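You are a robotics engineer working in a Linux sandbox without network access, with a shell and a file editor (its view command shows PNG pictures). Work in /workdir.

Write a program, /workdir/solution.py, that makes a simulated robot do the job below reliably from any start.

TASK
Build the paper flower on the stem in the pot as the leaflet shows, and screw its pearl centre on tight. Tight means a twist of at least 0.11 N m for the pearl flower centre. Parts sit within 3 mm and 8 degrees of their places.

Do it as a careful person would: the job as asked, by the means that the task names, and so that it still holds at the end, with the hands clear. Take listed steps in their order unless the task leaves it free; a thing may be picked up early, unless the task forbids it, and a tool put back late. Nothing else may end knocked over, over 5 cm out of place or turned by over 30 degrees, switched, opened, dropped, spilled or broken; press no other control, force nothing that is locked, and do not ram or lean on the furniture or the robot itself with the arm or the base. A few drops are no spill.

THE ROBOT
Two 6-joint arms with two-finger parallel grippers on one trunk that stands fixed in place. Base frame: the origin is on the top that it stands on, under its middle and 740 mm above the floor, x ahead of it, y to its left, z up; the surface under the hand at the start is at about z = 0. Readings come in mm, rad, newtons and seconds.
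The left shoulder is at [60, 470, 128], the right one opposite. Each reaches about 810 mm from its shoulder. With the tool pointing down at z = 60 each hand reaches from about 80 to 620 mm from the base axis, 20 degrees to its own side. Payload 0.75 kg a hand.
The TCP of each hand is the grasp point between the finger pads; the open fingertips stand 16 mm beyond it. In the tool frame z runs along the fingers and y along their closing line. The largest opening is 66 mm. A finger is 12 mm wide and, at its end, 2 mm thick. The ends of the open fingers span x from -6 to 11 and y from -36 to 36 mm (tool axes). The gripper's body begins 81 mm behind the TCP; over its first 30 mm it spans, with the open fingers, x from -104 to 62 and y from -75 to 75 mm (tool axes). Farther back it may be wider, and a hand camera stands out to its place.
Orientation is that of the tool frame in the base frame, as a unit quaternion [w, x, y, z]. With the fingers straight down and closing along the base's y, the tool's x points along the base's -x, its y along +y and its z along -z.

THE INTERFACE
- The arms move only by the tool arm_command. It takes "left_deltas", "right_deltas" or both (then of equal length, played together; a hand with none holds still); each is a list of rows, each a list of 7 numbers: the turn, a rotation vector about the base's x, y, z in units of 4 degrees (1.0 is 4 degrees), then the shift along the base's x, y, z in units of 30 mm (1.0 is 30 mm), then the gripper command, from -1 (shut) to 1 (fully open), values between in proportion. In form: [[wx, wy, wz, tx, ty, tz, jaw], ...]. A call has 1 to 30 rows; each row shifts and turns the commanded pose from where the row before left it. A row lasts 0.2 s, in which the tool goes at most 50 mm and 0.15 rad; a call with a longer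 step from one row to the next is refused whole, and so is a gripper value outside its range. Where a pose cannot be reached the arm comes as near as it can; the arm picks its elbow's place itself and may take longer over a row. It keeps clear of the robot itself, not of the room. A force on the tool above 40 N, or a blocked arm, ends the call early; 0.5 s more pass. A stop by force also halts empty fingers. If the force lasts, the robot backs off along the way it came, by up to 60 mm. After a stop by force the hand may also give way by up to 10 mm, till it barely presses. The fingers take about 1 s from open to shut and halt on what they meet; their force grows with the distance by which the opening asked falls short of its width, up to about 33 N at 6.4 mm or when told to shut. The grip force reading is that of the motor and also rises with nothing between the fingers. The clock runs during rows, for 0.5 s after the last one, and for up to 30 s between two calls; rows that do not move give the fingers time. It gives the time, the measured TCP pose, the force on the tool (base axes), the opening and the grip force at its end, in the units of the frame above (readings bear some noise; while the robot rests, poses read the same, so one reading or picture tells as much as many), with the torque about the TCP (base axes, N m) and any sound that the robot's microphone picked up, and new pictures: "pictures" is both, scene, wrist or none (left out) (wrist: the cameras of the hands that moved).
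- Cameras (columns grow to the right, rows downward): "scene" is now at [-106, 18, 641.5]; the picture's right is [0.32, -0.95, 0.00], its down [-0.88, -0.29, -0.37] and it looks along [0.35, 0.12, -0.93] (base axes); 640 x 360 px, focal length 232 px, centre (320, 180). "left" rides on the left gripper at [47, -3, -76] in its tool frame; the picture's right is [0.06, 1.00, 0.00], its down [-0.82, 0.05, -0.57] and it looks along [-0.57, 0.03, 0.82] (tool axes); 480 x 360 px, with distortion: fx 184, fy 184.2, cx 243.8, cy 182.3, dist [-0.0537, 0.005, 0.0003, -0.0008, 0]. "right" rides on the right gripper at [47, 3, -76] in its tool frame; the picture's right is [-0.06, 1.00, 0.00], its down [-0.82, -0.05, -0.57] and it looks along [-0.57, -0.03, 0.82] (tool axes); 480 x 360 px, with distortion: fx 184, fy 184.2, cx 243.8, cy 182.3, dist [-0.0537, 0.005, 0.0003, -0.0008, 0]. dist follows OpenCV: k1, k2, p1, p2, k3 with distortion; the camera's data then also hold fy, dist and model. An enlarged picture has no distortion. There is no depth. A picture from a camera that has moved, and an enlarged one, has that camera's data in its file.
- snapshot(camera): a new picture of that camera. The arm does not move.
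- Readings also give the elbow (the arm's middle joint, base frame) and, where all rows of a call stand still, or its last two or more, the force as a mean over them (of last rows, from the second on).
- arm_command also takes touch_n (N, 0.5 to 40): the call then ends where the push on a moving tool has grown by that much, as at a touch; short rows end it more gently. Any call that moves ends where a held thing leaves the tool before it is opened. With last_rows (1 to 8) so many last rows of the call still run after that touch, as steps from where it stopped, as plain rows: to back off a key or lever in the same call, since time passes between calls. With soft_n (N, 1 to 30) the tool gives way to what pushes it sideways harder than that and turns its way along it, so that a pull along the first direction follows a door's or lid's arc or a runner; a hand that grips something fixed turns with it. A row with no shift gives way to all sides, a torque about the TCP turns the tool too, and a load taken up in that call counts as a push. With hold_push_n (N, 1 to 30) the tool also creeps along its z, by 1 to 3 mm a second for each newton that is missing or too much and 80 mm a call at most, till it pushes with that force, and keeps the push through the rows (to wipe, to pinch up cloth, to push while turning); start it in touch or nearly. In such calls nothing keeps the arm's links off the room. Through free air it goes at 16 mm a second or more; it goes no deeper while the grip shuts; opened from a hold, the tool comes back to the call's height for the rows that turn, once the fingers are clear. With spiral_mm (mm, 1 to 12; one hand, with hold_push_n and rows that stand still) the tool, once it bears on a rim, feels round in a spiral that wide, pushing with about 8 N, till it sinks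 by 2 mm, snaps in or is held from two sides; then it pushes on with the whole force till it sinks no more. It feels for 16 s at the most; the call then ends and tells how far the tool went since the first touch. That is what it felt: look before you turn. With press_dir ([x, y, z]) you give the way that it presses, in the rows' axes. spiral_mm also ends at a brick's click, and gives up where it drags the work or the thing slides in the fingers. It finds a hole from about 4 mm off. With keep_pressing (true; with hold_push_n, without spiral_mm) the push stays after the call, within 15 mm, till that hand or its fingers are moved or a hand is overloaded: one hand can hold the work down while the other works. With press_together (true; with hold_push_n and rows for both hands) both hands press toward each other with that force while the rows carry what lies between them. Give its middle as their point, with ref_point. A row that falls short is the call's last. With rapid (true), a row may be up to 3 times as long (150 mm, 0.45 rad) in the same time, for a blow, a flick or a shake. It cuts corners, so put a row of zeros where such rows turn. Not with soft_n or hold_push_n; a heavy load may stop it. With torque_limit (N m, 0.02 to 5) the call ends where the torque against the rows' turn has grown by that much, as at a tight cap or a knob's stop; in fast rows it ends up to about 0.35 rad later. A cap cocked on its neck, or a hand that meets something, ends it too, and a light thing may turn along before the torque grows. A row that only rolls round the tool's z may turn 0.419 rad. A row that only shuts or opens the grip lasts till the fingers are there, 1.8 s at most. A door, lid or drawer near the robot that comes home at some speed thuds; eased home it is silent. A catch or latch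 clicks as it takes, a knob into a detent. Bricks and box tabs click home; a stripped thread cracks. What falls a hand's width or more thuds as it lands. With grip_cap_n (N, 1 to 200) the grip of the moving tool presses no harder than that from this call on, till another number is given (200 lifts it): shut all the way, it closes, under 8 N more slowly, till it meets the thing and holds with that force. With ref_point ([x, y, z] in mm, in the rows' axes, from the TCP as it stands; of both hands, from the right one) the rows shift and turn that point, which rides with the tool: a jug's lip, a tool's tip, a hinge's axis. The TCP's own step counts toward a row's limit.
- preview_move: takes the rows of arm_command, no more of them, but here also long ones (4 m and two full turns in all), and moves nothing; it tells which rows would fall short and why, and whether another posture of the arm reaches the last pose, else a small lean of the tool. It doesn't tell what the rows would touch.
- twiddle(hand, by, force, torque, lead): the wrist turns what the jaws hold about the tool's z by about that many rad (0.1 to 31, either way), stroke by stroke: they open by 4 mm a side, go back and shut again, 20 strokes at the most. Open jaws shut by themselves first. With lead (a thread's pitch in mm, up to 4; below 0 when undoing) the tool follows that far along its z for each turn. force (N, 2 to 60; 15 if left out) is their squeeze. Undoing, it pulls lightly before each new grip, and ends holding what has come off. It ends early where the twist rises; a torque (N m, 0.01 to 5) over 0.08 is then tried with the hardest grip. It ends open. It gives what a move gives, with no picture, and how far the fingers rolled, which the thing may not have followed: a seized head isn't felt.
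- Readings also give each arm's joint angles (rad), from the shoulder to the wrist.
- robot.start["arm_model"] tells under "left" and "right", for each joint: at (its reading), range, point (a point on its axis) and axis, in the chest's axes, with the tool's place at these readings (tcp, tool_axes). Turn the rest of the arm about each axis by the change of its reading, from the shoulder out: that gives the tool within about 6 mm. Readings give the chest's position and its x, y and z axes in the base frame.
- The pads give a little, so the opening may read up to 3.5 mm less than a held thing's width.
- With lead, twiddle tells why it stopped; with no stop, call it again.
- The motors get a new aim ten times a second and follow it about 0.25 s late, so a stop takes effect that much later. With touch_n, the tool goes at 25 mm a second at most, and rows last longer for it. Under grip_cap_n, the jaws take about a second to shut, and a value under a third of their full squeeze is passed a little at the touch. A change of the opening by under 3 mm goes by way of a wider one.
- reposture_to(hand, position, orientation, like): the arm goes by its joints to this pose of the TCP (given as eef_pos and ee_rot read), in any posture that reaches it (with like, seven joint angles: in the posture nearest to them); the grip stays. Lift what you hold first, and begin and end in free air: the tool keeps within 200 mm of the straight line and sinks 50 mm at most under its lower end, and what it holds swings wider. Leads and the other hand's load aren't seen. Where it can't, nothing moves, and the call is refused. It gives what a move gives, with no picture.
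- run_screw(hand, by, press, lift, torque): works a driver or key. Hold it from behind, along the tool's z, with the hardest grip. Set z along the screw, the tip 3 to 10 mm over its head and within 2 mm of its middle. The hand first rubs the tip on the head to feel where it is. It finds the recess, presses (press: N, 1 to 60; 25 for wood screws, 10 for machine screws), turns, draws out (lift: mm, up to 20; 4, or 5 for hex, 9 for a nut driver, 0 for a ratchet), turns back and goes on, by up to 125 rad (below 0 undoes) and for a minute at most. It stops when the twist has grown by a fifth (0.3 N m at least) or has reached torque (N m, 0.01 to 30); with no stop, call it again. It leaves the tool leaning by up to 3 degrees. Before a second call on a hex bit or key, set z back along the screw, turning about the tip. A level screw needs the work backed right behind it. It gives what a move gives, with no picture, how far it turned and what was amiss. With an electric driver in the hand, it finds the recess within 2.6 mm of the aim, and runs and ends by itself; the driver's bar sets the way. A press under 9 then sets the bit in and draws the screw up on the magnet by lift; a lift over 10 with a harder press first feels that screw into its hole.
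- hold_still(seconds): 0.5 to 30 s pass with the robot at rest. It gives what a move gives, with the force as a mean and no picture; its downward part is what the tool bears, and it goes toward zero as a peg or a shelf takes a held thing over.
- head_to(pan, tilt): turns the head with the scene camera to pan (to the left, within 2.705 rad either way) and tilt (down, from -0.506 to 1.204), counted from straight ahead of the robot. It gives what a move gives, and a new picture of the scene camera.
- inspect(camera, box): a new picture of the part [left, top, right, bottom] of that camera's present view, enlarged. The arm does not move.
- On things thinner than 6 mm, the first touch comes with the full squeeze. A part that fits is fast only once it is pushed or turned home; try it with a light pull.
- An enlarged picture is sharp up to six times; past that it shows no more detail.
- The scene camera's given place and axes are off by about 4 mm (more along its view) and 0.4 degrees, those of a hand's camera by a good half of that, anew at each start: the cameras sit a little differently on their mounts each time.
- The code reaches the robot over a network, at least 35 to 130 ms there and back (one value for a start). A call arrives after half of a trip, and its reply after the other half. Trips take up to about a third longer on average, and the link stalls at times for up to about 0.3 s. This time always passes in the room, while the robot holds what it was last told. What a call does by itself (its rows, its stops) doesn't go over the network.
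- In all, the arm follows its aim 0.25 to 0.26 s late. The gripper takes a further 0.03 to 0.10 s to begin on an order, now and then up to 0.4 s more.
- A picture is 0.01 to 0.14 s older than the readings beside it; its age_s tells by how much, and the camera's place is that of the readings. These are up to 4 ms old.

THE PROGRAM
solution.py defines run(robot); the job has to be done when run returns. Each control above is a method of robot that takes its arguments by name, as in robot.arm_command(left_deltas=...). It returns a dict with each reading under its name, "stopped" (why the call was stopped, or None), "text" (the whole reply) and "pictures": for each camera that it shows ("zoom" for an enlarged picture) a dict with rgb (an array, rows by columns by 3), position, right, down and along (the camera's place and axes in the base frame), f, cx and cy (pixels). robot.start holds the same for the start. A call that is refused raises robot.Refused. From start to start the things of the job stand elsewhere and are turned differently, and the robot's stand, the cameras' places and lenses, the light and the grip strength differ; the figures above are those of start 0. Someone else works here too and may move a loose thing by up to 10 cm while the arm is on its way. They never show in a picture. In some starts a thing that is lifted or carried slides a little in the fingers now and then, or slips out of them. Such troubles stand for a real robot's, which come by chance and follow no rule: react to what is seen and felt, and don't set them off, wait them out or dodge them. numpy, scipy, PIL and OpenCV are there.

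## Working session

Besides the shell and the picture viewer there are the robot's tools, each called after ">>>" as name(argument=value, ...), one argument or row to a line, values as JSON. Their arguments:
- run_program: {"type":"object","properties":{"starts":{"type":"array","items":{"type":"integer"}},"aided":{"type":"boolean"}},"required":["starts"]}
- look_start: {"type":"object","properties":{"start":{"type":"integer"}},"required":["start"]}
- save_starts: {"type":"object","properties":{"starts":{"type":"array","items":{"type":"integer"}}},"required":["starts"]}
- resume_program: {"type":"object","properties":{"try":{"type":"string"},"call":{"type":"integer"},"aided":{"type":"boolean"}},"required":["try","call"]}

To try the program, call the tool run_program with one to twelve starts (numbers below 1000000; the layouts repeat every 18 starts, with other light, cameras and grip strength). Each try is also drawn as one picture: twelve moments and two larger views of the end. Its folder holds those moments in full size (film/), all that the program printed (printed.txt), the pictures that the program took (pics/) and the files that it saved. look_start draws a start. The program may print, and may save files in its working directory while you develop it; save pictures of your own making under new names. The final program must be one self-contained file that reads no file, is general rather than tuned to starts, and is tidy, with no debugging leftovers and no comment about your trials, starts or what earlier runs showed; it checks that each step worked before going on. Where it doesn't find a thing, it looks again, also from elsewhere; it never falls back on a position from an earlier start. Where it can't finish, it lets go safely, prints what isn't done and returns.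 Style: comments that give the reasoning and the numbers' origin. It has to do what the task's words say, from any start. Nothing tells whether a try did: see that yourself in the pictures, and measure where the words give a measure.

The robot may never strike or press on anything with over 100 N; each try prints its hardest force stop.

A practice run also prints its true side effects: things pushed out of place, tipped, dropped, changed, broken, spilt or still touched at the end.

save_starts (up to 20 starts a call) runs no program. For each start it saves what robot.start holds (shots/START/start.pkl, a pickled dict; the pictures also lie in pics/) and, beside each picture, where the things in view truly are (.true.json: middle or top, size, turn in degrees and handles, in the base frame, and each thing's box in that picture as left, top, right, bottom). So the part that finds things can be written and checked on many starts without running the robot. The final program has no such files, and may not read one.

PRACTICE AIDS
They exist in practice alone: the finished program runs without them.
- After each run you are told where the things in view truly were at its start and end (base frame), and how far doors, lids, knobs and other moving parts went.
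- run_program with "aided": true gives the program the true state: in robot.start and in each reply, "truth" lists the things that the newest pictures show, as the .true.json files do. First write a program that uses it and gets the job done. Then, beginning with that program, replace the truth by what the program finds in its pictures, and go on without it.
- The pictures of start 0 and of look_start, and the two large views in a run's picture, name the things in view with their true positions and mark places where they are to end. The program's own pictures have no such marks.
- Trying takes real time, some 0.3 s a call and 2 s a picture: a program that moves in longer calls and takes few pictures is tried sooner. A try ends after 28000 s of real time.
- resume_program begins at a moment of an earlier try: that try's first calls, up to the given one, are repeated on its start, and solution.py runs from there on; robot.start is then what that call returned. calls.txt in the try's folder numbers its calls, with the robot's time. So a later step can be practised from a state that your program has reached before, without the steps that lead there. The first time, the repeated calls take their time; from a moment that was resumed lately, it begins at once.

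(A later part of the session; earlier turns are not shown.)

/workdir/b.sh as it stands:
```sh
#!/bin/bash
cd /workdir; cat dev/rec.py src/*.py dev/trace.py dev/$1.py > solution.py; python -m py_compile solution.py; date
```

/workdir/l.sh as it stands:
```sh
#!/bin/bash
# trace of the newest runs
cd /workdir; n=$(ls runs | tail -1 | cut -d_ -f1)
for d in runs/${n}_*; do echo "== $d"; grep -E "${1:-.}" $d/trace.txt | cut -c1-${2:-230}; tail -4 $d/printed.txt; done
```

```bash
cd /workdir && cat src/60_job.py
```

```text
# ------------------------------------------------------------------------------------------------
# Taking parts up and setting them down
# ------------------------------------------------------------------------------------------------

PINCH = np.array([2.5, 0, 16])  # the point of the fingers' ends through which a held part's axis runs
HEADINGS = np.arange(60) * 6 * DEG  # 6 degrees divide the symmetry of every part
HOVER = STEM_TOP + 30  # parts are carried at this height, above all that can be moved
CRAMPED = 190.0  # within this distance of the stem, the flower may be in a hand's way

Grip = namedtuple("Grip", "arm hold")  # hold: the part's pose in tool axes


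def hold_of(part, lean, spin):
    """The part's pose in the hand. With a lean of 26 degrees the hand's camera looks down its hole."""
    low_corner = 28.0 if part is SLEEVE else 3.0  # the petals spring from the lowest 2 mm of a hub
    pinch = PINCH if lean else FINGERTIPS  # held straight, the part lies on the axis of the last joint
    return shift(*pinch) @ turn(1, np.pi - lean) @ turn(2, spin) @ shift(z=-low_corner - 4.5 * abs(np.sin(lean)))


def holds_of(part, lean):
    """All holds with that lean. The pearl is taken by two of its flats."""
    return hold_of(part, lean, HEADINGS[::5] if part is PEARL else HEADINGS)


def best_of(choices, trouble):
    """Of tuples that begin with a merit, the rest of the best."""
    merit, *choice = max(choices, key=lambda choice: choice[0], default=[NO_WAY])
    if merit < NO_WAY / 2:
        raise Setback(trouble)
    return choice


def merits(arm, tools, part, ignore):
    """Millimetres of clearance up to 25, and up to 10 more for room in the joints; under 4 mm will not do.
    Each mishap in a like posture takes 10 off, so that the next attempt is made another way."""
    q = arm.joints_for(tools)
    gap = arm.clearance(q, 2 * (part.radius + EASE), NO_LOAD, (*HANDS, *ignore), False)
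    merit = np.minimum(gap, 25) + 25 * np.minimum(arm.reserve(q), 0.4) - abs(q[..., 5]) / 2
    mishaps = sum(abs(q - posture).max(-1) < 0.5 for posture in arm.mishaps)
    return np.where(gap > 4, merit - 10 * mishaps, NO_WAY)


class Handling:
    def __init__(self, robot):
        self.calibration, self.room = Calibration(robot.start), Room()
        self.arms = [Arm(robot, hand, self.calibration, self.room) for hand in HANDS]
        self.eyes = Eyes(robot, self.calibration, self.room)
        self.survey = Survey(self.eyes, self.calibration, self.room)

    def bench_merits(self, arm, part, tools):
        """How well the hand can come down to these poses, with both fingertips level and above the bench."""
        merit = np.min([merits(arm, shift(z=z) @ tools, part, (part,)) for z in (0, 30, 70)], 0)
        corners = apply(tools, list(itertools.product((-2, 9), np.array([-1, 1]) * (part.radius + EASE), [16])))
        lowest = (corners[..., 2] - self.calibration.floor(corners, 1.0)).min(-1)
        return merit + 5 * np.minimum(lowest, 0) - 20 * abs(tools[..., 2, 1])

    def reach(self, part, pose, grip, views=()):
        """Bring the open fingers round the part, and give its pose. There are two looks on the way down,
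        at the angle of the grasp, so that what errors are left cancel."""
        arm, hold = grip
        arm.opening = FULL_OPENING
        arm.travel(arm.joints_for(shift(z=32 if part in self.survey.stack else 70) @ pose @ inverse(hold)))
        for height, radius in ((22, part.span + 20), (0, 30)):
            view = self.eyes.zoom_on(arm.hand, apply(pose, part.middle), radius)
            views = (view, *views)
            if part is PEARL and tilt_of(pose) < FALLEN:
                near = fit = sight_pearl(view, pose, 12)
            else:
                near = recognise(view, part, [pose], 12, [0.03, 0.03, 0.1, 3, 3, 3])
                fit = fit_outline(views, part, near.pose, LOOSE)
            if near.quality < SURE or fit.quality < SURE:
                raise Setback(f"the {part.name} is not where it was")
            spin = yaw_of(inverse(pose) @ fit.pose)  # as far as the part looks the same, the hand need not follow that
            pose = fit.pose @ turn(2, wrap(spin, 2 * np.pi / part.fold) - spin)
            arm.opening = min(part.breadth(hold) + 2 * EASE + height, FULL_OPENING)
            arm.glide(shift(z=height) @ pose @ inverse(hold), 4 + height / 3)
        return pose

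    def grasp(self, part, pose, grip):
        arm, hold = grip
        target = apply(pose @ inverse(hold), PINCH)
        if norm(apply(arm.tool, PINCH) - target) > 4:
            arm.glide(pose @ inverse(hold), 4)
        for _ in range(2):  # steering a leaning hand also lifts it a little
            arm.feed(PINCH, target + UP, 3)
            arm.settle(PINCH, target, 0.8)
        hold = inverse(arm.tool) @ pose
        hold[1, 3] -= apply(hold, part.middle)[1]  # the fingers centre it
        arm.held, arm.hold = part, hold
        arm.set_opening(0)
        arm.check_grip()

    def pick(self, part, sighting, grip):
        self.grasp(part, self.reach(part, sighting.pose, grip, [sighting.view]), grip)
        del self.room.things[part]
        grip.arm.rise(HOVER)
        grip.arm.check_grip()

    def free_spots(self, part, arm, hold):
        """Upright poses on even ground, well away from the flower and in the head's sight, with their merits.
        The best lie 400 mm from the shoulder that is nearer to the pot."""
        spots = np.array(list(itertools.product(range(130, 500, 40), range(-400, 400, 40), [0.0])))
        spots[:, 2] = self.calibration.floor(spots, 20)
        spots = spots[(spots[:, 2] == self.calibration.floor(spots, -20)) & (norm(spots - self.survey.pot, axis=1) > CRAMPED)]
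        sight_lines = spots[:, None] + unit(self.eyes.wide["scene"].eye - spots)[:, None] * np.arange(0, 300, 30)[:, None]
        spots = spots[self.room.gap(np.insert(sight_lines, 3, part.span, -1), (part, *HANDS)) > 20]
        poses = (shift(*spots.T)[:, None] @ turn(2, HEADINGS[::5])).reshape(-1, 4, 4)
        if hold[2, 2] > 0.5:  # Taken upside down, it can only be turned past its edge, and left to topple from there.
            poses = poses @ shift(z=part.span + 9) @ turn(1, 115 * DEG) @ shift(*-apply(hold, part.middle)) @ hold
        shoulder = min((other.chain.shoulder for other in self.arms), key=lambda point: norm(point - self.survey.pot))
        detour = abs(norm(poses[:, :3, 3] - shoulder, axis=1) - 400)
        return zip(self.bench_merits(arm, part, poses @ inverse(hold)) - detour / 20, poses)

    def put_down(self, arm):
        part = arm.held
        pose, = best_of(self.free_spots(part, arm, arm.hold), f"there is no room to put the {part.name} down")
        tool = pose @ inverse(arm.hold)
        arm.travel(arm.joints_for(shift(z=50) @ tool))
        arm.glide(shift(z=10) @ tool, 6)
        arm.feed(PINCH, apply(tool, PINCH) - UP, 3)
        arm.release()
        self.survey.note_part(part, pose)
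        arm.rise(120)

    def bench_grips(self, part, pose):
        """Ways (merit, grip, the part's pose) to take a part so that it can be stood up. One that lies on its side is
        taken with the hand leaning halfway and the fingertips below its middle; the sleeve may stand on either end."""
        fallen, upturned = tilt_of(pose) > FALLEN, tilt_of(pose) > np.pi - FALLEN
        poses = [pose, pose @ shift(z=part.height) @ turn(0, np.pi)] if fallen and part is SLEEVE else [pose]
        leans = (-132, -135, -138) if upturned else (-60, -45, -30, 35, 48) if fallen else range(-42, 43, 6)
        for arm, lean, either in itertools.product(self.arms, leans, poses):
            holds = shift(z=2 * upturned - 5 * fallen) @ holds_of(part, lean * DEG)
            if part.breadth(holds[0]) < FULL_OPENING - EASE:
                merit = self.bench_merits(arm, part, either @ inverse(holds))
                yield merit.max(), Grip(arm, holds[merit.argmax()]), either

    def set_aside(self, part, sighting):
        """Stand a part upright in a free spot."""
        choices = [(merit + max((spot[0] for spot in self.free_spots(part, *grip)), default=NO_WAY), grip, pose)
                   for merit, grip, pose in self.bench_grips(part, sighting.pose) if merit > NO_WAY / 2]
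        grip, pose = best_of(choices, f"no hand can take the {part.name} as it lies")
        self.pick(part, sighting._replace(pose=pose), grip)
        self.put_down(grip.arm)
        self.survey.stand_back()

    def make_room(self, ring):
        """Set aside the parts that no hand could well get at once this wide ring is on the stem."""
        survey = self.survey
        for part in PARTS[PARTS.index(ring) + 1:]:
            if part in survey.places and norm(survey.places[part] - survey.pot) < CRAMPED:
                sighting, best = survey.find_part(part), []
                for coming in ([ring], []):
                    survey.note_pot(survey.pot, coming)
                    best.append(max((way[0] for way in self.bench_grips(part, sighting.pose)), default=NO_WAY))
                if best[0] < min(best[1] - 3, 20):
                    self.set_aside(part, sighting)

    def sight_held(self, arm):
        """The part's pose in the hand as it is now: it may have slid."""
        arm.rest()
        arm.check_grip()
        part, pose = arm.held, arm.tool @ arm.hold
        view = self.eyes.zoom_on(arm.hand, apply(pose, UP * part.height), part.radius + (8 if part is PEARL else 5))
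        hub = sight_pearl(view, pose, 8) if part is PEARL else sight_hub(view, part, pose)
        if hub.quality < SURE:
            arm.rise(HOVER + 30)
            self.put_down(arm)  # before it falls
            raise Setback(f"the {part.name} has shifted in the fingers")
        arm.hold = inverse(arm.tool) @ hub.pose
        return hub

    def sight_petals(self, arm):
        """A held ring may also have turned in the fingers."""
        pose = arm.tool @ arm.hold
        view = self.eyes.zoom_on(arm.hand, pose[:3, 3], arm.held.span + 10)
        guesses = list(pose @ turn(2, np.arange(-21, 22, 3) * DEG))
        petals = recognise(view, Covered(arm.held), guesses, 2, [0.01, 0.01, 0.2, 0.3, 0.3, 1])
        if petals.quality > SURE:
            arm.hold = arm.hold @ turn(2, yaw_of(inverse(pose) @ petals.pose))


# ------------------------------------------------------------------------------------------------
# Putting parts on the stem
# ------------------------------------------------------------------------------------------------

# Turn of each ring's first petal from the first leaf, as the leaflet's steps and its view from above show.
TURNS = {CALYX: 59 * DEG, PURPLE: 30 * DEG, PINK: 0.0, WHITE: 0.0}
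LEANS = np.array([26, 32, 18, 38]) * DEG  # of the hand against a held part's axis, best first
SLEEVE_LEANS = np.array([26, 29, 23]) * DEG  # beyond these, the camera does not see through its long hole
PEARL_LEANS = np.array([0, -10, -18, -26, -34, -42]) * DEG  # the farther the pot, the more the hand has to lean


class Threading(Handling):
    def __init__(self, robot):
        super().__init__(robot)
        self.offsets = {hand: np.zeros(3) for hand in HANDS}  # where each hand saw the stem, less where the head did

    def stem_for(self, arm):
        """The foot of the stem's axis, as this hand has to aim for it."""
        return self.survey.pot + self.offsets[arm.hand]

    def yaws_for(self, part):
        if part in TURNS:
            return self.survey.leaf_yaw + TURNS[part] + np.arange(part.fold) * 2 * np.pi / part.fold
        return HEADINGS[::2]

    def tool_for(self, arm, yaw, z):
        """The tool's pose with its part on the stem's axis."""
        return shift(*self.stem_for(arm) + UP * z) @ turn(2, yaw) @ inverse(arm.hold)

    def stem_merits(self, arm, part, holds):
        """For each hold and each yaw that the leaflet allows, how well the arm can thread the part."""
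        tools = shift(*self.stem_for(arm)) @ turn(2, self.yaws_for(part)) @ inverse(holds)[..., None, :, :]
        return np.minimum(*(merits(arm, shift(z=z) @ tools, part, (POT, part)) for z in (HOVER, seat_of(part) + 10)))

    def choose_grip(self, part, pose, least):
        """The best grip for both picking a part up and threading it; None if it lacks the least merit."""
        choices = []
        leans, cost = {PEARL: (PEARL_LEANS, 20), SLEEVE: (SLEEVE_LEANS, 100)}.get(part, (LEANS, 50))
        for arm, lean in itertools.product(self.arms, leans):
            holds = holds_of(part, lean)
            merit = self.bench_merits(arm, part, pose @ inverse(holds)) + self.stem_merits(arm, part, holds).max(1)
            choices.append((merit.max() - cost * abs(lean - leans[0]), Grip(arm, holds[merit.argmax()])))
        merit, grip = max(choices, key=lambda choice: choice[0])
        return grip if merit > least and tilt_of(pose) < FALLEN else None

    def fetch(self, part):
        """The arm that holds the part, picking it up if need be. If it lies awkwardly, it is first set aside."""
        for arm in self.arms:
            if arm.held is part:
                return arm
        for least_merit in (30, 0):
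            sighting = self.survey.find_part(part)
            grip = self.choose_grip(part, sighting.pose, least_merit)
            if grip:
                self.pick(part, sighting, grip)
                return grip.arm
            self.set_aside(part, sighting)
        raise Setback(f"no hand can take the {part.name} to the stem")

    def bring_to_stem(self, arm):
        yaw, = best_of(zip(self.stem_merits(arm, arm.held, arm.hold), self.yaws_for(arm.held)),
                       f"the {arm.hand} hand does not reach the stem with this hold")
        arm.travel(arm.joints_for(self.tool_for(arm, yaw, HOVER)))
        arm.check_grip()
        return yaw

    def thread_on(self, arm, yaw):
        """Aim through the hole at the stem's end, and feed the part onto it."""
        part = arm.held
        self.sight_held(arm)
        if part in TURNS:
            self.sight_petals(arm)
        for _ in range(4):
            arm.glide(self.tool_for(arm, yaw, STEM_TOP + 8), 4)
            for tolerance in (1.0, 0.6):
                hub = self.sight_held(arm)
                foot = sight_tip(hub.view, part, hub.pose, self.survey.thread, self.stem_for(arm))
                if foot is None:
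                    raise Setback(f"the stem does not show through the {part.name}")
                self.offsets[arm.hand][:2] = (foot - self.survey.pot)[:2]
                arm.settle(arm.hold[:3, 3], foot, tolerance)
            if arm.feed(arm.hold[:3, 3], foot + UP * (STEM_TOP - 9), 7):
                return
        raise Setback(f"the {part.name} does not go onto the stem")

    def let_down(self, arm, yaw):
        """Lead the part down to its seat, or as far as the stem's end stays clear of the hand's camera."""
        lowest = STEM_TOP + 15 - norm(arm.hold[:3, 3] - self.calibration.mount(arm.hand)[:3, 3])
        arm.glide(self.tool_for(arm, yaw, max(seat_of(arm.held) + 2, lowest)), 6)
        arm.release()

    def misturn(self, part, pose):
        return wrap(yaw_of(pose) - self.yaws_for(part)[0], 2 * np.pi / part.fold)

    def align(self, part, pose):
        """Take the topmost ring again, and turn it as the leaflet shows. It is held high on its hub:
        fingers that press on its petals would drag the rings below it round."""
        yaw, holds = yaw_of(pose) - self.misturn(part, pose), holds_of(part, LEANS[0]) @ shift(z=-3)
        tools = np.array([pose, pose @ turn(2, yaw - yaw_of(pose))])[:, None] @ inverse(holds)
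        grip, = best_of([(merit, Grip(arm, hold)) for arm in self.arms for merit, hold in zip(
            np.min([merits(arm, shift(z=z) @ tools, part, (POT,)) for z in (0, HOVER - seat_of(part))], (0, 1)), holds)],
            f"no hand can turn the {part.name}")
        pose = self.reach(part, pose, grip)
        self.offsets[grip.arm.hand][:2] = (pose[:3, 3] - self.survey.pot)[:2]
        self.grasp(part, upright(part, pose), grip)
        self.let_down(grip.arm, yaw)

    def sight_stem_end(self, arm, yaw):
        """The pearl has no hole to look through, so the hand looks past it on either side."""
        foot, views = self.stem_for(arm), []
        over = arm.joints_for(self.tool_for(arm, yaw, HOVER))
        for swing in (-0.05, 0.05):  # only the turret moves, so the two places are known well
            arm.free_move([over + np.eye(6)[0] * swing])
            arm.rest()
            views.append(self.eyes.zoom_on(arm.hand, foot + Thread.middle, 18))
        hub = triangulate(views, foot + UP * seat_of(PEARL), STAMENS.radius - 0.3, 9)  # the middle of its chamfer
        above = hub.pose[:3, 3] + UP * 11.8  # so far the stem stands out beyond that
        tip = triangulate(views, above, STEM_FLAT, 1.5)
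        if hub.quality < 0.35 or max(hub.quality, tip.quality) < SURE:
            raise Setback("the stem's end is not where it was")
        self.offsets[arm.hand] = (tip.pose[:3, 3] if tip.quality > SURE else above) - UP * STEM_TOP - self.survey.pot

    def start_pearl(self, arm, yaw):
        """In its hole, the stem's end goes 4 mm deep before the thread begins."""
        for _ in range(4):
            self.sight_stem_end(arm, yaw)
            self.sight_held(arm)
            arm.glide(self.tool_for(arm, yaw, STEM_TOP + 20))
            arm.glide(self.tool_for(arm, yaw, STEM_TOP + 7), 4)
            arm.settle(arm.hold[:3, 3], self.stem_for(arm), 0.5)
            arm.feed(arm.hold[:3, 3], self.stem_for(arm) + UP * (STEM_TOP - 7), 5)
            if (arm.tool @ arm.hold)[2, 3] - self.stem_for(arm)[2] < STEM_TOP - 2.2:
                return
            arm.glide(self.tool_for(arm, yaw, HOVER))
        raise Setback("the pearl does not go onto the stem")
```

```bash
cd /workdir && cat src/70_screw.py src/80_job.py; cat dev/rec.py dev/trace.py dev/full.py dev/res.py; ls dev
```

```text
# ------------------------------------------------------------------------------------------------
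# Screwing the pearl on
# ------------------------------------------------------------------------------------------------

# Once the pearl is seated, the twist grows by 0.011 N m a degree. Two things tell that it is past TIGHT: the torque of
# the last joint, or that the pot turns along. Left alone the pot does so from 0.14 N m on; pressed down with 7 N,
# from 0.25. From about 0.3 N m on the pads ride over the pearl's corners, so turning any harder gains nothing.
TIGHT = 0.11
PITCH = 1.25  # the thread is M8

# A way to turn: the step between two checks; how far before the middle of the hand's range a stroke may begin, and
# how long it may be; the press (N); and the twist (N m) and the turn of the pot at either of which it ends.
# In the middle of the range, shoulder and elbow stand still, so their friction does not spoil the press.
Way = namedtuple("Way", "step back longest press twist follow")
RUN_DOWN = Way(10 * DEG, 180 * DEG, 360 * DEG, 3.0, 0.02, 2.5 * DEG)
TIGHTEN = Way(4 * DEG, 20 * DEG, 28 * DEG, 7.0, TIGHT + 0.02, 3.5 * DEG)

Wrench = namedtuple("Wrench", "grip yaw swing")  # its strokes run from yaw + swing to yaw - swing


def arc(arm, tool, centre, angles):
    """Postures in which the tool is turned clockwise by these angles about the plumb line through centre."""
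    return arm.joints_for(shift(*centre) @ turn(2, -angles) @ shift(*-centre) @ tool)


def room_to_turn(arm, tool, centre, sense=1, bend=0.3):
    """How far the tool can be so turned, with the elbow bent by that much at least."""
    angles = np.arange(120) * 3 * DEG
    q = arc(arm, tool, centre, sense * angles)
    free = ((arm.clearance(q, 2 * (PEARL.radius + EASE), NO_LOAD, (POT, *HANDS)) > 10)
            & (arm.reserve(q) > 0.04) & (q[:, 2] - arm.chain.crank > bend))
    free[1:] &= abs(np.diff(q, axis=0)).max(1) < 1
    return angles[max(free.argmin() - 1, 0)]


class Screwing(Threading):
    def __init__(self, robot):
        super().__init__(robot)
        # Torques (N m) of the last joint while the pearl ran free; at first, the usual ones with a wide scatter.
        self.frictions = {hand: [-0.02, 0.04, 0.1] * 2 for hand in HANDS}

    def choose_wrench(self, centre):
        """Long strokes count, and a hand that leans little. A nearly straight elbow steers badly."""
        choices = []
        for arm, lean in itertools.product(self.arms, PEARL_LEANS):
            hold, (x, y, _) = hold_of(PEARL, lean, 0), centre - arm.chain.shoulder
            tool = shift(*centre) @ turn(2, np.arctan2(y, x)) @ inverse(hold)
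            back, ahead = (room_to_turn(arm, tool, centre, sense, 0.55) for sense in (-1, 1))
            merit = back + ahead - 2 * abs(lean) + min(merits(arm, shift(z=32) @ tool, PEARL, (POT,)), 0)
            wrench = Wrench(Grip(arm, hold), np.arctan2(y, x) + (back - ahead) / 2, (back + ahead) / 2)
            choices.append((merit if back + ahead > 60 * DEG else NO_WAY, wrench))
        return best_of(choices, "no hand can turn the pearl")[0]

    def turn_back(self, wrench, pose, way):
        """Swing the open hand back round the pearl, by a whole number of its twelve flats. Gives the pearl's pose."""
        (arm, hold), centre = wrench.grip, pose[:3, 3]
        angle = (min(wrench.swing, way.back) - wrap(yaw_of(pose) - wrench.yaw)) // (30 * DEG) * 30 * DEG
        pose = pose @ turn(2, angle)
        arm.free_move(arc(arm, pose @ inverse(hold), centre, np.linspace(angle, 0, int(abs(angle) / 0.12) + 3)[1:]))
        arm.rest()
        sighting = sight_pearl(self.eyes.zoom_on(arm.hand, centre + UP * 12, 24), pose, 9)
        if sighting.quality < SURE:
            raise Setback("the pearl is not where it was")
        pose[:3, 3] = upright(PEARL, sighting.pose)[:3, 3]
        self.survey.note_pot(pose[:3, 3] - self.offsets[arm.hand])
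        return pose

    def least_twist(self, arm, torques):
        """The least that the twist on the pearl can have been at these torques of the last joint:
        their mean beyond its friction, less three standard errors. No single reading counts for more than 0.3 N m."""
        free = self.frictions[arm.hand]
        return np.minimum(torques - np.median(free), 0.3).mean() - 3 * np.std(free) / np.sqrt(len(torques))

    def stroke_path(self, arm, angle, way):
        """Waypoints, two to a step, that bear down on the held pearl and turn it clockwise by that angle."""
        point, tool = arm.hold[:3, 3], arm.tool
        angles = np.linspace(0, angle, 2 * int(angle / way.step + 0.9) + 1)
        if norm(point[:2]) < 2 and tilt_of(tool) > 176 * DEG:  # the last joint alone does it
            path = arm.q + np.outer(angles, np.eye(6)[5]) * arm.chain.sense
        else:
            path = arc(arm, tool, apply(tool, point), angles)
        return path - np.array([arm.rates(point, q)[:, 2] for q in path]) * way.press / STIFFNESS

    @staticmethod
    def drive(arm, path):
        if arm.follow(path):
            raise Setback("the hand was stopped while it turned the pearl")
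        arm.check_grip()

    def drive_to_stop(self, arm, path, way):
        """Go step by step, feeling the twist and watching the pot. Tells at which step the pearl resisted, or 0."""
        self.drive(arm, path[:1])
        gravel, pot_turns, torques = self.survey.sight_gravel(), [0.0], []
        for step in path[1:].reshape(-1, 2, 6):
            self.drive(arm, step)
            torques.append(arm.roll_torque)
            pot_turns.append(self.survey.pot_turn(gravel, pot_turns[-1]))
            counts = range(1 if way is RUN_DOWN else 2, min(len(torques), 5) + 1)
            if (pot_turns[-1] - min(pot_turns[-5:]) > way.follow
                    or any(self.least_twist(arm, torques[-count:]) > way.twist for count in counts)):
                return len(torques)
        if way is RUN_DOWN:
            self.frictions[arm.hand] += torques
        return 0

    def screw_on(self):
        """Run the pearl down its six turns of thread, then tighten it with a fresh grip."""
        centre = self.survey.pot + UP * (seat_of(PEARL) + 7)
        wrench, way, last_way = self.choose_wrench(centre), RUN_DOWN, None
        arm = wrench.grip.arm
        pose = upright(PEARL, self.reach(PEARL, shift(*centre + self.offsets[arm.hand]) @ turn(2, wrench.yaw), wrench.grip))
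        for _ in range(60):
            pose = self.turn_back(wrench, pose, way)
            self.grasp(PEARL, pose, wrench.grip)
            angle = min(wrench.swing + wrap(yaw_of(pose) - wrench.yaw), way.longest)
            path, stop = self.stroke_path(arm, angle, way), 0
            gap = pose[2, 3] - self.stem_for(arm)[2] - seat_of(PEARL)
            if way is RUN_DOWN and gap - PITCH * angle / (2 * np.pi) > 1.5:  # the camera errs by a millimetre at most
                self.drive(arm, path)
            else:
                stop = self.drive_to_stop(arm, path, way)
            pose = pose @ turn(2, yaw_of(arm.tool @ arm.hold) - yaw_of(pose))
            if way is TIGHTEN:
                arm.rest()  # or the open fingers would sink onto the stamens
            arm.release()
            # Leaning pads may ride over the corners before either sign is sure. Then the pearl resists again at once.
            if (stop and way is TIGHTEN) or (stop == 1 and last_way is TIGHTEN):
                return
            way, last_way = TIGHTEN if stop else RUN_DOWN, way
        raise Setback("the pearl does not get tight")


# ------------------------------------------------------------------------------------------------
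# The job
# ------------------------------------------------------------------------------------------------

MISTURN = 4.5 * DEG  # of the 8 degrees allowed; the rest is for the camera's error and the drag of tightening
ATTEMPTS = 9


class Job(Screwing):
    def __init__(self, robot):
        super().__init__(robot)
        self.troubles = (Setback, robot.Refused, np.linalg.LinAlgError)
        self.tight = False

    def put_on(self, part):
        """One step of the leaflet. It can be begun again from wherever a setback has left it."""
        survey = self.survey
        if part not in survey.stack:
            arm = self.fetch(part)
            yaw = self.bring_to_stem(arm)
            if part is PEARL:
                self.start_pearl(arm, yaw)
                survey.stack.append(part)
                angle = room_to_turn(arm, arm.tool, (arm.tool @ arm.hold)[:3, 3])
                self.drive(arm, self.stroke_path(arm, angle, RUN_DOWN))  # the thread takes hold before the fingers let go
            else:
                self.thread_on(arm, yaw)
                survey.stack.append(part)
                self.let_down(arm, yaw)
        self.withdraw()
        pose = survey.check_stack()
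        for _ in range(2):
            if part in TURNS and abs(self.misturn(part, pose)) > MISTURN:
                self.align(part, pose)
                self.withdraw()
                pose = survey.check_stack()
        if part is PEARL:
            self.screw_on()
            self.tight = True

    def withdraw(self):
        """Let go of all but a part that is being carried, and clear the head's view."""
        for arm in self.arms:
            if arm.held and (arm.held in self.survey.stack or not arm.grips):
                arm.rest()
                arm.release()
            arm.rise(STEM_TOP + 70)
        self.survey.stand_back()

    def empty_hands(self):
        self.withdraw()
        for arm in self.arms:
            if arm.held:
                self.put_down(arm)
                self.survey.stand_back()

    def persist(self, step, *arguments):
        """After a setback, look at everything anew and try again; every second time with a fresh grip."""
        for attempt in range(ATTEMPTS):
            try:
                if attempt:
                    self.withdraw()
                    if self.survey.pot is not None:
                        self.survey.take_stock()
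                    if attempt % 2 == 0:
                        self.empty_hands()
                return step(*arguments)
            except self.troubles as trouble:
                print(f"Setback: {trouble}.")
                for arm in self.arms:
                    arm.mishaps.append(arm.q)
        raise Setback(f"{ATTEMPTS} attempts have failed")

    def build(self):
        self.persist(self.survey.calibrate)
        self.persist(self.survey.take_stock)
        for part in PARTS:
            if part in (LEAVES, PURPLE):
                self.persist(self.make_room, part)
            self.persist(self.put_on, part)
        self.persist(self.withdraw)
        self.survey.check_stack()

    def give_up(self):
        for part in PARTS[len(self.survey.stack):]:
            print(f"Not done: the {part.name} is not on the stem.")
        if not self.tight:
            print("Not done: the pearl is not screwed tight.")
        for _ in range(3):
            try:
                return self.empty_hands()
            except self.troubles as trouble:
                print(f"The hands are not clear yet: {trouble}.")


def run(robot):
    job = Job(robot)
    try:
        job.build()
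        print("Done: all eight parts are on the stem, and the pearl is tight.")
    except Setback as trouble:
        print(f"Giving up: {trouble}.")
        job.give_up()
import pickle as _pk, threading as _th, time as _tm, os as _os, sys as _sys, faulthandler as _fh
class Rec:
    """development only: logs every call; kills the try when it hangs"""
    def __init__(s,robot,limit=900):
        s._r=robot; s.start=robot.start; s.Refused=robot.Refused; s.f=open('log.pkl','wb'); s.n=0; s.t0=_tm.time(); s.limit=limit
        s._log('start',{},robot.start)
    def _log(s,name,kw,r):
        _fh.dump_traceback_later(150,exit=True,file=_sys.__stderr__)
        if _tm.time()-s.t0>s.limit: print('WATCHDOG',flush=True); _os._exit(3)
        d={k:v for k,v in r.items() if k!='pictures'}; d['wall']=_tm.time()-s.t0
        d['pictures']={c:{a:b for a,b in p.items() if a!='rgb'} for c,p in r.get('pictures',{}).items()}
        _pk.dump((name,kw,d),s.f); s.f.flush(); s.last=r
    def __getattr__(s,name):
        fn=getattr(s._r,name)
        def w(**kw):
            r=fn(**kw); s.n+=1; s._log(name,kw,r); return r
        return w


# ---- development tracing ----
np.set_printoptions(precision=1,suppress=True,linewidth=200)
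_TF=open('trace.txt','w');_R=[None];_N=[0]
def tr(*a):
    r=_R[0];_TF.write(f"[{r.n} {r.last.get('clock',0):.0f}s] "+' '.join(str(x) for x in a)+'\n');_TF.flush()
def _nm(s): return getattr(s,'name',type(s).__name__)
def _ps(p): return f"{p[:3,3]} ax{p[:2,2]/DEG} tilt {tilt_of(p)/DEG:.1f} yaw {yaw_of(p)/DEG:.1f}"
def _draw(v,shape,pose):
    im=(255*(v.rgb/255)**.8)[...,::-1].astype(np.uint8).copy()
    for l in outline_of(shape,pose,v):
        for p in np.clip(v.project(apply(pose,l.points)),-999,1999): cv2.circle(im,tuple(int(x) for x in np.round(p*16)),16,(0,0,255),-1,cv2.LINE_AA,4)
    _N[0]+=1;f=f'o{_N[0]:03d}';cv2.imwrite(f+'.jpg',im);return f
_fit,_rec,_in=fit_outline,recognise,[0]
def fit_outline(views,shape,*a,**k):
    s=_fit(views,shape,*a,**k)
    if not _in[0]: tr('  fit',len(views),views[0].camera,_nm(shape),f'q{s.quality:.2f}',_ps(s.pose),_draw(views[0],shape,s.pose))
    return s
def recognise(view,shape,*a,**k):
    _in[0]=1;s=_rec(view,shape,*a,**k);_in[0]=0
    if _sys._getframe(2).f_code.co_name=='stroke' and s.quality>.35: return s
    tr('  rec',view.camera,_nm(shape),f'q{s.quality:.2f}',_ps(s.pose),_draw(view,shape,s.pose));return s
def _wrap(cls,name,post=None,pre=None):
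    f=getattr(cls,name,None)
    if f is None: return
    def w(self,*a,**k):
        if pre: pre(self,*a,**k)
        r=f(self,*a,**k)
        if post: tr(name,post(self,r,*a,**k))
        return r
    setattr(cls,name,w)
def _hs(h): return f"{h[:3,3]} lean {np.arctan2(h[0,2],-h[2,2])/DEG:.1f} side {h[1,2]/DEG:.1f} spin {np.arctan2(h[1,0],h[1,1])/DEG:.1f}"
_si=Setback.__init__
def _sinit(s,*a): _si(s,*a);tr('SETBACK',*a)
Setback.__init__=_sinit
_wrap(Arm,'settle',lambda s,r,p,t,*a:f"miss {apply(s.tool,p)-t}")
_wrap(Arm,'glide',lambda s,r,t,*a,**k:f"{s.hand} to {t[:3,3]} miss {(s.tool-t)[:3,3]} F{_R[0].last.get(s.hand+'_force')}")
_wrap(Arm,'set_opening',lambda s,r,o,*a,**k:f"{o} -> {s.width} {_R[0].last[s.hand+'_grip_force']}N")
_wrap(Job,'choose_grip',lambda s,g,p,*a,**k:f"{p.name} {g.arm.hand} {_hs(g.hold)}" if g else None)
_wrap(Job,'pick',None,lambda s,p,si,g:tr("choose_grip pick",p.name,g.arm.hand,_hs(g.hold)) if _sys._getframe(2).f_code.co_name=="set_aside" else 0)
_wrap(Job,'sight_petals',lambda s,r,arm:_hs(arm.hold))
_wrap(Job,'sight_held',lambda s,h,arm,*a,**k:f"q{h.quality:.2f} "+_hs(arm.hold)+f" o{_N[0]:03d}")
_NG=[]
def _ng(s,p,st): _NG.append(np.r_[apply(s.tool,p),-s.strain[1]*STIFFNESS[1]/s.rates(p,s.q)[1,2]])
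_wrap(Arm,'nudge',None,_ng)
_wrap(Arm,'feed',lambda s,r,p,t,*a,**k:f"{r} "+' '.join('%.1f,%.1f,%.0f/%.0f'%tuple(x-np.r_[t[:2],STEM_TOP,0]) for x in _NG+[np.r_[apply(s.tool,p),0]]),lambda *a,**k:_NG.clear())
class _Hub:
    def __init__(s,p,extra=[]): s.p=p;s.extra=extra
    def lines(s,eye): return [rim(s.p.radius,s.p.height-.6,40,0,0),rim(HOLE,s.p.height-.6,10,0,0),rim(HOLE,0,30,0,0)]+s.extra
_sh,_st=sight_hub,sight_tip
def sight_hub(v,p,pose):
    s=_sh(v,p,pose);_draw(v,_Hub(p),s.pose)
    if s.quality<.5: tr('  hub',f'q{s.quality:.2f} o{_N[0]:03d}')
    return s
def sight_tip(v,p,pose,th,foot):
    f=_st(v,p,pose,th,foot)
    if f is not None:
        _N[0]-=1;_draw(v,_Hub(p,[Line(apply(inverse(pose),f+circle(3.8,196.4,12)),0,0,0)]),pose);tr('  tip',f,'moved',f-foot,'hub-tip',pose[:3,3]-f-UP*STEM_TOP)
    return f
def save(job,tag):
    c,s=job.calibration,job.survey;ix=lambda p:-1 if p is POT else PARTS.index(p)
    _pk.dump(dict(start={k:v for k,v in _R[0].start.items()},x=c.x,boards=c.boards,greys=c.greys,tips=c.fingertips,boxes=job.room.boxes,leaflet=job.room.leaflet,things={ix(p):v for p,v in job.room.things.items()},
      stack=len(s.stack),places={ix(p):v for p,v in s.places.items()},pot=s.pot,yaw=s.leaf_yaw,notes=job.offsets,unc=s.uncovered,arms=[(a.q,a.aim,a.opening,a.width) for a in job.arms],read=job.eyes.wide['scene'].read),open(f'state_{tag}.pkl','wb'))
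    tr('STATE',tag,'call',_R[0].n)
def restore(robot,f):
    d=_pk.load(open(f,'rb'));robot.start=d['start'];job=Job(robot);c,s=job.calibration,job.survey;th=PARTS+(POT,)
    c.x,c.boards,c.greys,c.fingertips,job.room.boxes,job.room.leaflet,s.pot,s.leaf_yaw,job.offsets=[d[k] for k in'x boards greys tips boxes leaflet pot yaw notes'.split()]
    job.room.things.update({th[i]:v for i,v in d['things'].items()});s.places.update({th[i]:v for i,v in d['places'].items()});s.stack+=PARTS[:d['stack']]
    for a,v in zip(job.arms,d['arms']): a.q,a.aim,a.opening,a.width=v;a.aim_weight=20
    job.eyes.wide['scene'].read=d['read'];s.uncovered=d.get('unc') or (s.leaf_yaw,s.sight_gravel());return job
_tri=triangulate
class _Ci:
    def __init__(s,r): s.r=r
    def lines(s,eye): return [rim(s.r,0,20,0,0)]
def triangulate(vs,c,r,reach):
    s=_tri(vs,c,r,reach);tr('  tri',r,f'q{s.quality:.2f}',s.pose[:3,3],*[_draw(v,_Ci(r),s.pose) for v in vs]);return s
_sp=sight_pearl
def sight_pearl(v,pose,*a,**k):
    _in[0]=1;s=_sp(v,pose,*a,**k);_in[0]=0;tr('  pearl',f'q{s.quality:.2f}',_ps(s.pose),'moved',(s.pose-pose)[:3,3],_draw(v,PEARL,s.pose));return s
def T(job,tag,cam='scene'):
    job.eyes.zoom_on(cam,job.survey.pot+UP*195,40)
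    tr('TRUTH',tag,'; '.join(f"{t['name'].split()[0]} {t['centre'][:2] if t['name'][:2] in('we','pe') else ''} z{t['foot_top_z'][0]} y{t['yaw']:.0f} t{t['tilt']}" for t in _R[0].last['truth'] if t['name'].split()[0] in('pearl','yellow','weighted','small','pink','large')))
def txt(r): return [l for l in r['text'].split('\n') if not l.startswith(('left','chest','head','right','clock'))]

_TW=[];_CP=[]
_pt=Survey.pot_turn
def _ptw(s,b,g):
    v=_pt(s,b,g);t={t['name'].split()[0]:t.get('yaw') for t in _LT};arm=[a for a in s.room.arms.values() if a.held is PEARL and PEARL in s.stack]
    if not arm: tr('  pot_turn',round(v/DEG,1),'guess',round(g/DEG,1));return v
    arm=arm[0];_CP.append((arm.tool@arm.hold)[:3,3])
    _TW.append('%.0f'%(100*arm.roll_torque)+('<%d>'%round(v/DEG) if v else '')+('r%d'%((t['pearl']-t['weighted'])%360) if 'pearl' in t and 'weighted' in t and (v or arm.roll_torque>.1) else ''))
    return v
Survey.pot_turn=_ptw
def _pre(s,arm,*a,**k): _TW.clear();_CP[:]=[(arm.tool@arm.hold)[:3,3]]
def _post(s,r,arm,path,w):
    c=np.array(_CP)-_CP[0];f=s.frictions[arm.hand]
    return f"{arm.hand} p{w.press} {r} tot {_tot[0]:.0f} lo{c.min(0)} hi{c.max(0)} fr {np.median(f):.3f}/{np.std(f):.3f} w{arm.width} "+' '.join(_TW[-12:])
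_wrap(Job,'drive_to_stop',_post,_pre)
_tot=[0]
def _sp2(s,arm,an,w): _tot[0]+=an/DEG
_wrap(Job,'stroke_path',None,_sp2)
_wrap(Job,'choose_wrench',lambda s,r,c,*a:f"{r[0].arm.hand} {_hs(r[0].hold)} back {(r[2]-r[1])/DEG:.0f}")
def _truth(): return '; '.join(f"{t['name'].split()[0][:4]}{t['centre'][:2] if t['name'][:2] in('we','pe') else ''} z{t['foot_top_z'][0]:.0f} y{t['yaw']:.0f} t{t['tilt']}" for t in _LT if t['name'].split()[0] in('pearl','weighted','small','pink','large'))
_LT=[];_zm=Eyes.zoom
def _zoom(s,*a): v=_zm(s,*a);_LT[:]=_R[0].last.get('truth',[]);return v
Eyes.zoom=_zoom
_wrap(Job,'turn_back',lambda s,r,*a:_truth())
_wrap(Job,'screw_on',lambda s,r,*a:(s.eyes.zoom_on('scene',s.survey.pot+UP*150,120),_truth())[1])
_wrap(Job,'grasp',lambda s,r,p,po,g:_hs(g.arm.hold)+f' w{g.arm.width}')
_po=Job.persist
def _pers(s,step,*a):
    if step.__name__=='put_on': save(s,len(s.survey.stack))
    return _po(s,step,*a)
Job.persist=_pers
_wrap(Job,'screw_on',None,lambda s:save(s,8))
_wrap(Job,'misturn',lambda s,r,p,*a:f'{p.name} {r/DEG:.1f}')
_run=run
def run(robot):
    robot=_R[0]=Rec(robot,3600);_run(robot)
def run(robot):
    robot=_R[0]=Rec(robot,2500);job=restore(robot,STATE)
    job.survey.take_stock()
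    for part in PARTS[min(len(job.survey.stack),7):UPTO]: job.persist(job.put_on,part)
aims.py
al.py
base0.py
cal_6.pkl
calls.py
full.py
grips.py
hubs.py
kin0.py
meas.py
moves.py
odd.py
offline.py
petals.py
pv.py
rec.py
res.py
seat.py
slips.py
src_028
t1.py
t10.py
t11.py
t12.py
t2.py
t3.py
t4.py
t5.py
t6.py
t7.py
t8.py
t9.py
trace.py
tri.py
tx.py
yaws.py
```

```bash
cd /workdir && ./l.sh "SETB|choose_grip|set_opening|feed" 200 | head -40; cat dev/yaws.py dev/odd.py; nproc; ./b.sh full
```

```text
== runs/038_start22
[14 0s] choose_grip None
[14 0s] choose_grip pick stamen ring left [6.5 0.  8.5] lean -138.0 side 0.0 spin 156.0
[21 491s] feed True -1.2,-1.3,-189/0
[22 492s] feed True -0.4,-0.4,-189/0
[23 494s] set_opening 0 -> 42.8 32.9N
[31 514s] feed True -2.2,0.9,-158/0 -1.5,0.3,-157/2 -0.7,0.3,-161/2 -0.2,-0.1,-164/0
[32 515s] set_opening 56.0 -> 55.8 0.1N
[36 0s] choose_grip stamen ring right [ 0.3  0.  20.5] lean 26.0 side 0.0 spin 180.0
[51 549s] feed False 0.9,2.2,-185/0 0.8,2.2,-185/5 0.7,1.7,-185/4 -0.1,1.1,-185/1 -0.3,1.0,-185/8 -0.3,0.9,-185/0
[56 554s] feed False -0.4,-0.6,-186/0 -0.7,0.4,-186/8 -0.1,0.6,-185/9 0.4,0.8,-185/8 0.5,0.4,-185/0
[57 555s] set_opening 0 -> 22.8 33.0N
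[78 580s] feed True 0.1,0.5,9/0 -0.3,-0.7,6/0 -0.1,-0.0,1/0 -0.3,1.8,-2/0 0.6,-0.4,-8/0 -0.4,0.5,-9/0
[81 583s] set_opening 36.0 -> 35.8 0.2N
import pickle,sys,glob
for run in sys.argv[1:]:
  f=open(f'runs/{run}/log.pkl','rb');n=0;last={};print(run)
  while True:
    try: name,kw,d=pickle.load(f)
    except EOFError: break
    out=[]
    for t in d.get('truth',[]):
        k=t['name'].split();k=k[0][:4]+k[1][:2]
        if k in('weigfl','greepa','tealpa','largpu','pinkpe','smalwh') and t['centre'][2]>70 and t['centre'][2]<180 and last.get(k)!=t['yaw']:
            last[k]=t['yaw'];out.append(f"{k} {t['yaw']:.0f} z{t['foot_top_z'][0]:.0f}")
    if out: print('  ',n,*out)
    n+=1
import pickle,glob,re,sys
for d in sorted(glob.glob('runs/'+sys.argv[1]+'*')):
    try: f=open(d+'/log.pkl','rb')
    except: continue
    n=0;seen=set()
    while True:
        try: name,kw,r=pickle.load(f)
        except Exception: break
        if name=='arm_command':
            for l in r['text'].split('\n'):
                if not re.match(r'(left|right)(_| joints allow)|chest|head|clock|stops so|hardest',l):
                    k=re.sub(r'[\d.]+','',l)
                    if k not in seen: seen.add(k);print(d,n,l[:170])
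        n+=1
2
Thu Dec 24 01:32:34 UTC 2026
```

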